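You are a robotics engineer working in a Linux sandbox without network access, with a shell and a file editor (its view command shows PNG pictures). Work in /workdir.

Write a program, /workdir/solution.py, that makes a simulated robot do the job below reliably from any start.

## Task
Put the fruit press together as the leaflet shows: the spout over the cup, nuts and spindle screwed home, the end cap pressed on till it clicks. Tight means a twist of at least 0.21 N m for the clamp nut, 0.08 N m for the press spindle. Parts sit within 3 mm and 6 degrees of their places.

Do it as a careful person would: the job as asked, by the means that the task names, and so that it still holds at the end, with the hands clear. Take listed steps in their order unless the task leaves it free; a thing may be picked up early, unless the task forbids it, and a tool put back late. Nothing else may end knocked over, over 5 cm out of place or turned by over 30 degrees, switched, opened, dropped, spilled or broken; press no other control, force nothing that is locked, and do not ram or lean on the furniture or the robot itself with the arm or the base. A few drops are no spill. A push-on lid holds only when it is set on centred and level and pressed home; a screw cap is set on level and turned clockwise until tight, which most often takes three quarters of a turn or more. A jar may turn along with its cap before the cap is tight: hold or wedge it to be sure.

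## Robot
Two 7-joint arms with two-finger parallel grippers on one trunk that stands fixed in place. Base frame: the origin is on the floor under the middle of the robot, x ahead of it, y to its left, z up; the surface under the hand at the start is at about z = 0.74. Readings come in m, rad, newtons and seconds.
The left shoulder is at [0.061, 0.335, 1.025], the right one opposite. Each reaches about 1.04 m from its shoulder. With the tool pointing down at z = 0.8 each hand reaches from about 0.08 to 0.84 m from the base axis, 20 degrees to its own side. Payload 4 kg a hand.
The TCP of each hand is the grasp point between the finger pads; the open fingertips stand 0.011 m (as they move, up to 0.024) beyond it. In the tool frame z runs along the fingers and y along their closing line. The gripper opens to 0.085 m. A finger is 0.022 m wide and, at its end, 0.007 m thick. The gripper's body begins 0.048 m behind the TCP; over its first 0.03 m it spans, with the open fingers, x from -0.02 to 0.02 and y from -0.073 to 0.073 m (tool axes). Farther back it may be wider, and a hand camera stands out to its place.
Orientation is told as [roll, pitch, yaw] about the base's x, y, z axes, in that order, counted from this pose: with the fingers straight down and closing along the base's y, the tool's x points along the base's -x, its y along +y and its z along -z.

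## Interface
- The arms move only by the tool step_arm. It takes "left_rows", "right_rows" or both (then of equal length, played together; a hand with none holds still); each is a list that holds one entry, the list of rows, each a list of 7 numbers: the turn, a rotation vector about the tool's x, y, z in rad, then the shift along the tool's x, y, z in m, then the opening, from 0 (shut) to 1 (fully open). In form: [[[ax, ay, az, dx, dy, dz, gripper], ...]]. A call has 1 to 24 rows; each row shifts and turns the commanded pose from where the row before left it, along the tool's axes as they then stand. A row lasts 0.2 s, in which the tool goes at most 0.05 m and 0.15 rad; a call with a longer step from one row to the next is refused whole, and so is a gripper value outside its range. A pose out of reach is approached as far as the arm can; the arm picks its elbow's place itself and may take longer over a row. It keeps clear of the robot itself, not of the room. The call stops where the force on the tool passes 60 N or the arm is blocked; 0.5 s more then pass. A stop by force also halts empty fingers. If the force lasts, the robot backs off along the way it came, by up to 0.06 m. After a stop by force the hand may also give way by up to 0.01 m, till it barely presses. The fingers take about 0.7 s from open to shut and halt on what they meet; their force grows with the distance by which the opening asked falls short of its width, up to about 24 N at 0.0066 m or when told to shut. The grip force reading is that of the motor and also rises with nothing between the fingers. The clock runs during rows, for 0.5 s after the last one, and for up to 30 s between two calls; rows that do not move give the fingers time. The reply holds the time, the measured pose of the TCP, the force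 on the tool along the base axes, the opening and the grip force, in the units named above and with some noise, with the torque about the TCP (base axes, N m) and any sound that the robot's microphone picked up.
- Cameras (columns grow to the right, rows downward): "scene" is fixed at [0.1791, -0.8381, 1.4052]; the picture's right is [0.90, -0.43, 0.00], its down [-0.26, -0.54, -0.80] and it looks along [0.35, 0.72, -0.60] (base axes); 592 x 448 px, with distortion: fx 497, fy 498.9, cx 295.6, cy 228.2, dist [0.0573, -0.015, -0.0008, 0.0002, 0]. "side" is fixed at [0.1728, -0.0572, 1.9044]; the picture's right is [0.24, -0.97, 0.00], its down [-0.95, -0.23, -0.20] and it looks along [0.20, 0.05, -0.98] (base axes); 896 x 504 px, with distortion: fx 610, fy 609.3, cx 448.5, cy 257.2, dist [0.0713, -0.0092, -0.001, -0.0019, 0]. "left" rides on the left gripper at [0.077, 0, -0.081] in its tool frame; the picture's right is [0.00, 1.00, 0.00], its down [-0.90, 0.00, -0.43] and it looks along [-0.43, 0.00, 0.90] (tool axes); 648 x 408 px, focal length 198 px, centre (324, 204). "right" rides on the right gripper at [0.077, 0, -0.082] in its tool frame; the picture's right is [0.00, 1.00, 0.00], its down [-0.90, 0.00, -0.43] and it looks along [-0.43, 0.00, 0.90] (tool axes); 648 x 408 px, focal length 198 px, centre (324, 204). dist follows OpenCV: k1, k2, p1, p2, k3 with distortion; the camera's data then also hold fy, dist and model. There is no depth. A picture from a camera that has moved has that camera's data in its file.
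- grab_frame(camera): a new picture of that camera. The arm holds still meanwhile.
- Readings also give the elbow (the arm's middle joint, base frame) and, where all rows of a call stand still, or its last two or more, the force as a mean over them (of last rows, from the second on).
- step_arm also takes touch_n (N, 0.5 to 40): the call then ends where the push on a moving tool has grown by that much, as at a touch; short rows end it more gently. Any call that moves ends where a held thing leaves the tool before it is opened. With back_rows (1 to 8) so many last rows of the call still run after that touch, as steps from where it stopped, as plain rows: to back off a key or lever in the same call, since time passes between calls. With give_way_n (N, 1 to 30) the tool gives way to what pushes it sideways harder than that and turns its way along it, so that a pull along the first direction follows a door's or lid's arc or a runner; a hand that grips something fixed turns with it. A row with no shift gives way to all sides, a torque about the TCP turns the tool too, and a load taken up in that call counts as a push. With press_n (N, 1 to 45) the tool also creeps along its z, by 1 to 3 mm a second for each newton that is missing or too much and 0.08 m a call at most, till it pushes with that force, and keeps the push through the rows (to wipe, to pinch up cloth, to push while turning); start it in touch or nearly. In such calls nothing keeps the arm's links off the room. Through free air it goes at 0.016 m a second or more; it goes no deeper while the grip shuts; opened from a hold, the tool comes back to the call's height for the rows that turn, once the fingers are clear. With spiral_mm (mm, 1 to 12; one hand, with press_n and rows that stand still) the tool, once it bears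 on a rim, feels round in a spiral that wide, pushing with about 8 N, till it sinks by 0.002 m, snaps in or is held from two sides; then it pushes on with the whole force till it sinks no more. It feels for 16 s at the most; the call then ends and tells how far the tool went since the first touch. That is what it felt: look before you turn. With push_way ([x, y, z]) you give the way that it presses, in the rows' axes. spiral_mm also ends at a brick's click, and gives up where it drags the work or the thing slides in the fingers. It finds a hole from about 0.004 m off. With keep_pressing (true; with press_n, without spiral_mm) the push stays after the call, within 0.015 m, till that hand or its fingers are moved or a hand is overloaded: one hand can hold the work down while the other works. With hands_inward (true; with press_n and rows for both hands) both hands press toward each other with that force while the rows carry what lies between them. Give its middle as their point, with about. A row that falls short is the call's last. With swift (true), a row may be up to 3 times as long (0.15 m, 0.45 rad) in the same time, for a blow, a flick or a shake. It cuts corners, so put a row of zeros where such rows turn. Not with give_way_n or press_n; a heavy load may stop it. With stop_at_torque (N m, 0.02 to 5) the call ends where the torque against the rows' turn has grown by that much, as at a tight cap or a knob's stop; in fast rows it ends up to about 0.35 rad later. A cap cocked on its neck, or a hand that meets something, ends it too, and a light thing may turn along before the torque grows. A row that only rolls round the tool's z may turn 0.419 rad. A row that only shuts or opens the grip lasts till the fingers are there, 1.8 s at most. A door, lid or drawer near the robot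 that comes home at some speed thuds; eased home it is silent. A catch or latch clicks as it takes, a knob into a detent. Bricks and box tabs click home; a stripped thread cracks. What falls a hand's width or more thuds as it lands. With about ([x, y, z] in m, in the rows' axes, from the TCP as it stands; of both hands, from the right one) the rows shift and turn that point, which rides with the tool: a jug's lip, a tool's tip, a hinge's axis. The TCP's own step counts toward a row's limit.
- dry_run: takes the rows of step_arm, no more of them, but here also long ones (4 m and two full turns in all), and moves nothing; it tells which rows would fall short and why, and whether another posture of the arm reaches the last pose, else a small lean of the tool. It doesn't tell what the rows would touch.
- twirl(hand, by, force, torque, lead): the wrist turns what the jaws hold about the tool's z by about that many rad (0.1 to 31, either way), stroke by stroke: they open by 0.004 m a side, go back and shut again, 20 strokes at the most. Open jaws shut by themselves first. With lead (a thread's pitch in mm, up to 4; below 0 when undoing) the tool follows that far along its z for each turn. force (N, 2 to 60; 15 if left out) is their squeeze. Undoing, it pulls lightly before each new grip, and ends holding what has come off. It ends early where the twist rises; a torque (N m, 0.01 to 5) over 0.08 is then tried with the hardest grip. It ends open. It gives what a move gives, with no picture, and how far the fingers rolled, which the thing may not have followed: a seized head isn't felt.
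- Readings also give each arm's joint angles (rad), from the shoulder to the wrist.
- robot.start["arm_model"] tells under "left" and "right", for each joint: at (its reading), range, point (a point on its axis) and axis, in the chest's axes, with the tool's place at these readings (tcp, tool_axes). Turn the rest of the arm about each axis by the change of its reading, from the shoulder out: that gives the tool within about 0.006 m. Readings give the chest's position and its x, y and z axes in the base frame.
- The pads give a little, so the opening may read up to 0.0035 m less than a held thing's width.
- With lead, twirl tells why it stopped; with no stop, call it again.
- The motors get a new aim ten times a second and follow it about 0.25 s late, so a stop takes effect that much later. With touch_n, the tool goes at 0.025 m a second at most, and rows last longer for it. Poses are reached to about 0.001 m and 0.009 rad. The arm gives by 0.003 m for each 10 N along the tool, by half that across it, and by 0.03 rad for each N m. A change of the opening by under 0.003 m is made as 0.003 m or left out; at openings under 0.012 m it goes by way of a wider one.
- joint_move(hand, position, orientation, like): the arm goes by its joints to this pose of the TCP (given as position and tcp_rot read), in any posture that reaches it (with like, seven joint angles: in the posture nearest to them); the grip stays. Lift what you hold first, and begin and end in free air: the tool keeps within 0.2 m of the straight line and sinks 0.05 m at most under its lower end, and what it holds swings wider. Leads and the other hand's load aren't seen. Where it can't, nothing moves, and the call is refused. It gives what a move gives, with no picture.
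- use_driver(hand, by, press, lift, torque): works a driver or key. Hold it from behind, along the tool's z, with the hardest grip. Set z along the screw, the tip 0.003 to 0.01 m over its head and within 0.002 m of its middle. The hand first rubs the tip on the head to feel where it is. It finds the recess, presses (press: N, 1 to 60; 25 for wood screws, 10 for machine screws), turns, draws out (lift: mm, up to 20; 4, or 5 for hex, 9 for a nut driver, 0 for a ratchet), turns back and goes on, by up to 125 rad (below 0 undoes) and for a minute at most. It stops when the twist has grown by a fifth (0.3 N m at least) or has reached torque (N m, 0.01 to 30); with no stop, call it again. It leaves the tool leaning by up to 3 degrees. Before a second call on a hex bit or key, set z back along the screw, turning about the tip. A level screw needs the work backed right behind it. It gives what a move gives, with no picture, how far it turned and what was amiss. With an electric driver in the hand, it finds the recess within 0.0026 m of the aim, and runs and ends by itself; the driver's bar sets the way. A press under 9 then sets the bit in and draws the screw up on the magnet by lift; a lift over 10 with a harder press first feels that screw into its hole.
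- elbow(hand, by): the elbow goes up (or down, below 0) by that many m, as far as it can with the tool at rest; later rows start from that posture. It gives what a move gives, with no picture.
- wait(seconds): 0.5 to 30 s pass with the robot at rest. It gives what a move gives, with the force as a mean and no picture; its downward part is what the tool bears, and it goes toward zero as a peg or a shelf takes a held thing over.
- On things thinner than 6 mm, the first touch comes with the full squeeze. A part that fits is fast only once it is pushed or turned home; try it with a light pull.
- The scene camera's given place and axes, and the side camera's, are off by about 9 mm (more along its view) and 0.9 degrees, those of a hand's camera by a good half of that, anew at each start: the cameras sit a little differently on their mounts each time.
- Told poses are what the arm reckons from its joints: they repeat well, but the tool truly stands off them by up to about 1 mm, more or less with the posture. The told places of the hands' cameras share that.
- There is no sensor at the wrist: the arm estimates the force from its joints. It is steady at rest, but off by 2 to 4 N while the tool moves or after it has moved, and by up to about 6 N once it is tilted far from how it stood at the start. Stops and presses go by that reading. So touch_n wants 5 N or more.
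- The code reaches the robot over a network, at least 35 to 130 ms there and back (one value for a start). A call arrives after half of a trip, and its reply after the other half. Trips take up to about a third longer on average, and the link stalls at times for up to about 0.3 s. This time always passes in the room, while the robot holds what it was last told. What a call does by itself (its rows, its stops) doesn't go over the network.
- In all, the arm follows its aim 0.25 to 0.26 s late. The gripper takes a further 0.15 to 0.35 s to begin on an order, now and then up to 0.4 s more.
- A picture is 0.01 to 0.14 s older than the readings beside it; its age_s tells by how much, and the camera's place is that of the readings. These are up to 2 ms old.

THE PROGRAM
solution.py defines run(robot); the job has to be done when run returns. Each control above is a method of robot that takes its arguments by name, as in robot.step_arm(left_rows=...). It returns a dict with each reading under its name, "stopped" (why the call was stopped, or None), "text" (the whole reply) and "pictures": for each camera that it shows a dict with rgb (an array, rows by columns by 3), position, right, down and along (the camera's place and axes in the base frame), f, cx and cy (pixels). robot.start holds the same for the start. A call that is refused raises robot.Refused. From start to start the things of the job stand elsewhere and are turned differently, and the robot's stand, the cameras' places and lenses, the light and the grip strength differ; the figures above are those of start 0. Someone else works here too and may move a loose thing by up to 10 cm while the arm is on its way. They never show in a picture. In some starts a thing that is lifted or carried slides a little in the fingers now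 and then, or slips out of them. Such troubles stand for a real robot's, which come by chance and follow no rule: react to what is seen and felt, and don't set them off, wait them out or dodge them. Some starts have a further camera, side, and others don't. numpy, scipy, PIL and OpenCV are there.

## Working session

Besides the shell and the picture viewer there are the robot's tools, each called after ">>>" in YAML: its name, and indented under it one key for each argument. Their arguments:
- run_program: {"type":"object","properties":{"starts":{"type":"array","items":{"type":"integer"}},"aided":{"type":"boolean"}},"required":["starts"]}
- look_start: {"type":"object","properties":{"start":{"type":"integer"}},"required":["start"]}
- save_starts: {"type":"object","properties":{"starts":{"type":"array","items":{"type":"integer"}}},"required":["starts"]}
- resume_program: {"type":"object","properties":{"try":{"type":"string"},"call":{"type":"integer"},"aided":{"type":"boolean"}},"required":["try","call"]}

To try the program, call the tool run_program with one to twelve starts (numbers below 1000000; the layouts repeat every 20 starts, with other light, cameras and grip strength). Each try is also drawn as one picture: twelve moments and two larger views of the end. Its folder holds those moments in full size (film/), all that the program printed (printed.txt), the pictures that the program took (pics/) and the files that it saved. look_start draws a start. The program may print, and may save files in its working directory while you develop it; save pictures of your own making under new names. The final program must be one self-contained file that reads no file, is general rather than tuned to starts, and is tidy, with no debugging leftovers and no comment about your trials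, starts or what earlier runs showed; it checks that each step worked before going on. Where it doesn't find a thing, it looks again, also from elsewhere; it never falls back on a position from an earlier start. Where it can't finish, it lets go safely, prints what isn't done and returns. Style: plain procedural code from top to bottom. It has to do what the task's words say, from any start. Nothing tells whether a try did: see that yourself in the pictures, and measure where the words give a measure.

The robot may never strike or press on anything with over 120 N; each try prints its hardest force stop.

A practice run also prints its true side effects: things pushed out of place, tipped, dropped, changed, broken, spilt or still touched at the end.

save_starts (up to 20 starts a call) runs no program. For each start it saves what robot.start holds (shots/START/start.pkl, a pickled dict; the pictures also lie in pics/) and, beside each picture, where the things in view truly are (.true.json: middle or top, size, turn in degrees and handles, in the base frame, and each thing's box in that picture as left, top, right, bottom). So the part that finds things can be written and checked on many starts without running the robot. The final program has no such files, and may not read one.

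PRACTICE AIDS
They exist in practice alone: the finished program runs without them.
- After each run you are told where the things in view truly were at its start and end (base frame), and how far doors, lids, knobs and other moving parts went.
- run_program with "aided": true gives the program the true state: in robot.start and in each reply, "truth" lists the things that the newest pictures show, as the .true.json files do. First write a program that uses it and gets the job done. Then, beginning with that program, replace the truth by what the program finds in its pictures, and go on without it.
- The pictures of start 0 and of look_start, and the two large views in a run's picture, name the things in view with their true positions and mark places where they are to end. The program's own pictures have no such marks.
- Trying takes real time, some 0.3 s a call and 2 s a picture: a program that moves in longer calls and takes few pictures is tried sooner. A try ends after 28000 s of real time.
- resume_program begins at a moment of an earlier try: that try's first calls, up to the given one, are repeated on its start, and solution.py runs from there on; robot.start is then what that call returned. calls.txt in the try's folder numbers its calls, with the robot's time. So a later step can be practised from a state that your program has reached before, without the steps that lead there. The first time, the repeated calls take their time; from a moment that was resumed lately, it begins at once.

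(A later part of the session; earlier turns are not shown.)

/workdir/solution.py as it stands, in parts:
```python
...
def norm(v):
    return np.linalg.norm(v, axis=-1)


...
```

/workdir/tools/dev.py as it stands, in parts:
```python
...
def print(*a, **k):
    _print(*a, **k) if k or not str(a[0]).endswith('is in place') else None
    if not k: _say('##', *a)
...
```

```bash
cd /workdir && cat src/90_main.py
```

```text
# ---------------------------------------------------------------- the job

def leaflet_step(kind, places, entry, rest=0, pitch=0, torque=0):
    """places: where the part's foot ends, in the base's frame; entry: how far above that it meets the press;
    rest: how far above it comes to rest before it is screwed, turned or pressed home. All in millimetres."""
    return Record(kind=kind, places=np.array(places) * MM, entry=entry * MM, rest=rest * MM, pitch=pitch, torque=torque)


def on_rods(height):
    return [(82, 0, height), (-82, 0, height)]


STEPS = [
    leaflet_step("cup", [(0, -93, 15)], 3),
    leaflet_step("tray", [(0, 0, 48)], 7),
    leaflet_step("basket", [(0, 0, 60)], 16),
    leaflet_step("strainer", [(0, 0, 60)], 55),
    leaflet_step("plunger", [(0, 0, 64)], 51),
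    *[leaflet_step("sleeve", on_rods(95), 100)] * 2,
    leaflet_step("yoke", [(0, 0, 155)], 40),
    *[leaflet_step("washer", on_rods(171), 24)] * 2,
    *[leaflet_step("nut", on_rods(179), 16, rest=7.5, pitch=1.25, torque=0.33)] * 2,
    leaflet_step("spindle", [(0, 0, 136)], 35, rest=16, pitch=4, torque=0.15),
    leaflet_step("wheel", [(0, 0, 187)], 22, rest=12),
    leaflet_step("cap", [(0, 0, 199)], 10, rest=2),
]


def steps_left():
    """The steps whose parts are not on the press, in the leaflet's order."""
    steps = list(STEPS)
    for part in S.mounted:
        steps.remove(next(step for step in steps if step.kind == part.kind))
    return steps


def open_seats(step):
    """The places of this step that are still empty, as goals for a move."""
    goals = []
    for place in step.places:
        if step.kind in ("strainer", "plunger"):
            # The basket has some play, so aim halfway between its middle and that of the press.
            place = place + next(part.p for part in S.mounted if part.kind == "basket") * [0.5, 0.5, 0]
        if not any(part.kind == step.kind and norm(part.p - place) < 0.02 for part in S.mounted):
            seat = part_at(step.kind, place, np.eye(3))
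            goals.append(Record(seat=seat, part=carried(S.base, seat), above=step.entry + 0.015, cost=0))
    return goals


def engaged(part, step):
    """The empty seat that this part is already on its way into, if any."""
    return [goal for goal in open_seats(step) if tilt_of(part) < 0.12 and norm((part.p - goal.part.p)[:2]) < 0.0024
            and part.p[2] < goal.part.p[2] + (step.entry + step.rest) / 2 and misturn(part, goal.part) < 0.05]


def reachable(hand, at, above):
    """Whether the arm can come down to this pose from so far above. If not, plans will shun the pose."""
    if in_reach(hand, shifted(at, UP * above), at):
        return True
    S.failed.append((hand, at, 20))
    return False


def choose_move(part, step):
    """Plan the next move of this part, and make sure that the arm can reach both its ends."""
    for _ in range(8):
        move = plan_move(part, engaged(part, step) or open_seats(step))
        if move.cost == np.inf:
            break
        use(move.hand)
        if reachable(move.hand, move.at, 0.06) & reachable(move.hand, move.goal.at, move.goal.above):
            S.move = move
            return move
    S.bumps, S.failed = [], []
    lose(part, f"no way to take the {part.kind} was found")


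def look_closely(part, step):
    """Pictures of a part from round about, by the hand that is likely to take it."""
    top = middle_of(part) + UP * part.shape.height / 2
    if astray(part.kind):
        hand = nearer_hand(top)
        use(hand)
        return look_round(hand, top, ALL_SIDES, 0.07)
    move = choose_move(part, step)
    return look_round(move.hand, top, TWO_SIDES if tilt_of(part) < 0.05 else ALL_SIDES, 0.07, move.at.yaw)


def attempt():
    """Take one part of the first open step a stage further. Returns True once it is mounted."""
    step = steps_left()[0]
    if not loose_parts(step.kind):
        search(step.kind, open_seats(step))
    if not loose_parts(step.kind):
        raise Trouble(f"no {step.kind} is to be seen")
    part = max(loose_parts(step.kind), key=lambda part: part.p[2] - tilt_of(part) / 10)
    views = look_closely(part, step)
    track(part, views, settle)
    move = choose_move(part, step)
    hand, goal = move.hand, move.goal
    under_way = engaged(part, step)
    take(move, part, views)
    if under_way:
        at = at_height(S.aim[hand], S.aim[hand].p[2] - part.p[2] + under_way[0].part.p[2])
    else:
        lift(hand)
        if not goal.seat:
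            set_down(hand, goal)
            return False
        at = line_up(hand, goal)
        S.clicked = False
    if lower(hand, at, step) > (step.entry + step.rest) / 2 + 0.002:
        raise Trouble(f"the {step.kind} does not go in")
    if step.torque:
        fast = norm(at.lean) < 0.1 and screw_home(hand, at, step)
    else:
        fast = step.kind != "wheel" or turn_onto_hexagon(hand, at)
    part = let_go(hand)
    if step.kind == "cap":
        fast = press_cap(hand, part)
    if not (check_seat(hand, part, goal.seat) and fast):
        return False
    S.loose.remove(part)
    S.mounted.append(relative(S.base, part) if part.kind == "basket" else goal.seat)
    print(f"the {part.kind} is in place")
    return True


def last_look():
    """Look at the cup and the spout, which nothing holds fast, and put the spout right. Returns True if it was."""
    before_cup = S.base.p + S.base.R @ [0, -0.14, 0.05]
    hand = nearer_hand(before_cup)
    use(hand)
    views = look_round(hand, before_cup, TWO_SIDES, 0.1)
    track_press(views)
    for part in [part for part in S.mounted if part.kind == "cup"]:
        check_mounted(part, views)
    for view in views:
        view.blockers = [part for part in press_parts(S.base) if part.kind != "tray"]
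    place = next(part for part in press_parts(S.base) if part.kind == "tray")
    tray = spout_found(place, views)
    if tray.score < 0.22:
        return False
    if misturn(tray, place) < 0.065:
        return True
    print("the spout has been turned aside")
    turn_spout(tray, place)
    return False


def withdraw(hand):
    """Bring the hand up and clear. A part that is caught is let go; an arm that has fallen short goes home."""
    try:
        lift(hand)
    except Trouble:
        if S.held and not S.fell_short:
            let_go(hand)
    if S.fell_short:
        at = S.aim[hand]
        ways = [viewpoint(hand, pose([at.p[0], at.p[1] + SIDE[hand] * aside, home_of(hand).p[2]], yaw), obstacles())
                for aside in (0, 0.1, 0.2) for yaw in (at.yaw, easy_yaw(hand, at.p))]
        go(hand, next((way for way in ways if in_reach(hand, way)), ways[-1]), step=0.02, within=0.04)
        unfold(hand)
        S.fell_short = False


def put_aside(hand):
    """Set the held part down in a free place: if possible so that it rests as planned, else however it hangs."""
    S.fumbles += 1
    check_hold(hand)
    points = obstacles()
    spots = stopovers(S.origin, hand, [hand], points)
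    for _ in range(6 if S.fumbles < 3 else 0):
        goal = best_place(hand, S.grip, spots, points)
        if goal.cost < np.inf and reachable(hand, goal.at, goal.above):
            return set_down(hand, goal)
    lay_down(hand, f"the {S.held.kind} has been laid aside")


def recover():
    """After a trouble, get back to a state in which the hand is clear and empty and the press's place is known."""
    hand = S.hand
    S.aim[hand] = measured(hand)
    if not S.base:
        return
    if S.move:
        S.failed += [(hand, S.move.at, 2), (hand, S.move.goal.at, 2)]
        S.move = None
    withdraw(hand)
    if S.held:
        put_aside(hand)
    if S.base_moved:
        search_press(hand)


def persist(action, tries):
    """Repeat an action till it reports success, and recover from each trouble. Returns whether it succeeded."""
    for _ in range(tries):
        try:
            if S.troubled:
                recover()
            S.troubled, S.move = False, None
            if action():
                return True
        except Trouble as trouble:
            print(trouble)
            S.troubled = True
    return False


def clear_hands():
    for hand in (S.hand, *SIDE):
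        park(hand)
    return True


def build():
    """Work through the steps; one whose part has left its place is open again and is done anew."""
    for _ in range(len(STEPS) + 4):
        S.searches = 0
        if not persist(attempt, 14):
            return
        if not steps_left():
            if not persist(last_look, 4):
                print("The spout was not seen over the cup.")
            return


def run(robot):
    S.robot, S.reading, S.table = robot, robot.start, 0.74
    S.aim = {hand: measured(hand) for hand in SIDE}
    S.jaw = {hand: 0.085 for hand in SIDE}
    S.seat = {hand: np.zeros(6) for hand in SIDE}
    S.surveys = {hand: 0 for hand in SIDE}
    S.boards, S.fixtures, S.loose, S.mounted, S.bumps, S.failed = [], [], [], [], [], []
    S.lost = {}  # for each kind of part that has gone astray, where it was last
    S.searches = 0  # how often the part of this step has been searched for in a row
    S.fumbles = 0  # how often the held part was to be put aside
    S.base = S.held = S.move = None
    S.base_moved = S.fell_short = S.troubled = S.clicked = False
    S.hand = "right"
    if persist(study_table, 3):
        build()
    if not persist(clear_hands, 5):
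        print("The hands could not be taken clear.")
    if steps_left():
        print("Not done:", ", ".join(step.kind for step in steps_left()))
```

```bash
cd /workdir && cat > /tmp/end.py <<'EOF'
import numpy as np
# base x, y, yaw | cup | tray yaw | basket, strainer, plunger, yoke, spindle, wheel, cap | yoke yaw | rod parts
R = {
151: ((.435,.09,-88),(.372,.088),-88,[(.465,.091),(.465,.092),(.464,.091),(.466,.091),(.466,.091),(.465,.091),(.466,.091)],-89,[(.467,.009),(.463,.172),(.463,.172),(.468,.009),(.467,.009),(.463,.173)]),
152: ((.456,.037,2),(.459,-.026),2,[(.455,.067)]*7,-178,[(.373,.064),(.537,.07)]),
153: ((.433,.101,95),(.496,.108),95,[(.404,.099),(.403,.1),(.403,.098),(.403,.099),(.403,.099),(.403,.098),(.403,.099)],-85,[(.395,.18),(.41,.017),(.411,.017),(.396,.18)]),
154: ((.553,.095,-95),(.491,.101),-95,[(.583,.092),(.584,.092)],85,[(.591,.174),(.576,.01)]),
155: ((.55,.036,-97),(.487,.043),-98,[(.58,.032),(.581,.032)],-97,[(.59,.113),(.57,-.05),(.57,-.049),(.59,.114)]),
156: ((.412,.083,-87),(.35,.08),-87,[(.443,.085),(.442,.085)],-87,[(.438,.166),(.439,.166),(.446,.002),(.447,.003),(.446,.003)]),
}
for k,(b,cup,ty,ax,yy,rods) in R.items():
    a=np.radians(b[2]); M=np.array([[np.cos(a),-np.sin(a)],[np.sin(a),np.cos(a)]])
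    c=np.array(b[:2])+M@[0,.03]
    d=lambda p,q:1000*np.linalg.norm(np.array(p)-q)
    print(k,"cup %.1f mm"%d(cup,c+M@[0,-.093]),"axis parts %.1f mm"%max(d(p,c) for p in ax),
          "rod parts %.1f mm"%max(min(d(p,c+M@[s*.082,0]) for s in(1,-1)) for p in rods),
          "tray",ty-b[2],"deg, yoke",(yy-b[2]+90)%180-90,"deg")
EOF
python /tmp/end.py; echo; awk '/^def screw_home/,/^def turn_onto/' solution.py; grep -nE "open\(|pickle|imwrite|\.save|truth|TODO|debug|start [0-9]" solution.py; sed -n 1,22p solution.py; python -c "import ast;ast.parse(open('solution.py').read());print('parses')"
```

```text
151 cup 0.2 mm axis parts 1.0 mm rod parts 1.3 mm tray 0 deg, yoke -1 deg
152 cup 0.8 mm axis parts 0.1 mm rod parts 0.2 mm tray 0 deg, yoke 0 deg
153 cup 1.5 mm axis parts 1.6 mm rod parts 1.0 mm tray 0 deg, yoke 0 deg
154 cup 0.9 mm axis parts 1.2 mm rod parts 1.0 mm tray 0 deg, yoke 0 deg
155 cup 0.8 mm axis parts 1.3 mm rod parts 1.0 mm tray -1 deg, yoke 0 deg
156 cup 1.0 mm axis parts 1.1 mm rod parts 1.4 mm tray 0 deg, yoke 0 deg

def screw_home(hand, at, step):
    """Turn the nut or spindle clockwise till it takes its torque. Returns whether it did."""
    for _ in range(6):
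        reply = command("twirl", hand=hand, by=16, force=15, torque=step.torque, lead=step.pitch)
        S.aim[hand], S.jaw[hand] = measured(hand), jaw_width(hand)
        if "rose to the torque asked for" in (reply["stopped"] or ""):
            return True
        if S.aim[hand].p[2] < at.p[2] - 0.002:
            break
    return False


def turn_onto_hexagon(hand, at):
"""Put the fruit press together as the leaflet shows.

Both hand cameras are calibrated from a survey of the table. Every part is found by fitting a
small edge model to several pictures, is looked at again just before it is taken, is checked in
the hand, is set down by touch and is checked in its place before the next step begins.
Lengths are in metres, except in the part models, which are written in millimetres.
"""
import itertools

import cv2
import numpy as np
from scipy.optimize import least_squares
from scipy.spatial import cKDTree
from scipy.spatial.transform import Rotation

PI = np.pi
MM = 0.001
UP = np.array([0.0, 0.0, 1.0])
SIDE = {"left": 1, "right": -1}
TOOL_DOWN = np.diag([-1.0, 1.0, -1.0])
SHOULDER = {hand: np.array([0.06, side * 0.333, 1.025]) for hand, side in SIDE.items()}
UPPER_ARM, FOREARM, WRIST_TO_TCP = 0.421, 0.314, 0.309
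parses
```

View /workdir/runs/040_start151/film.png

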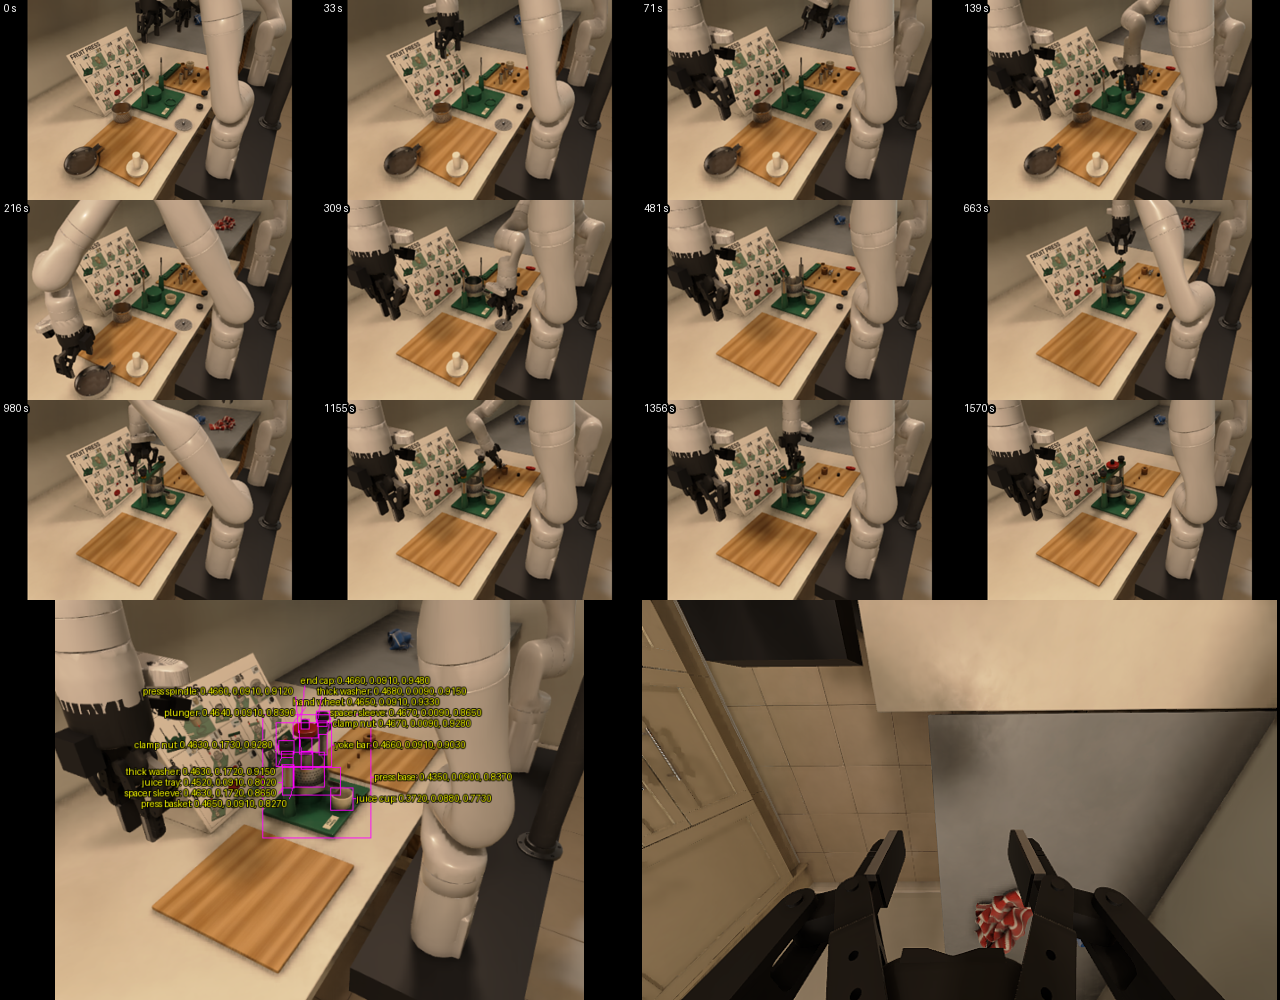

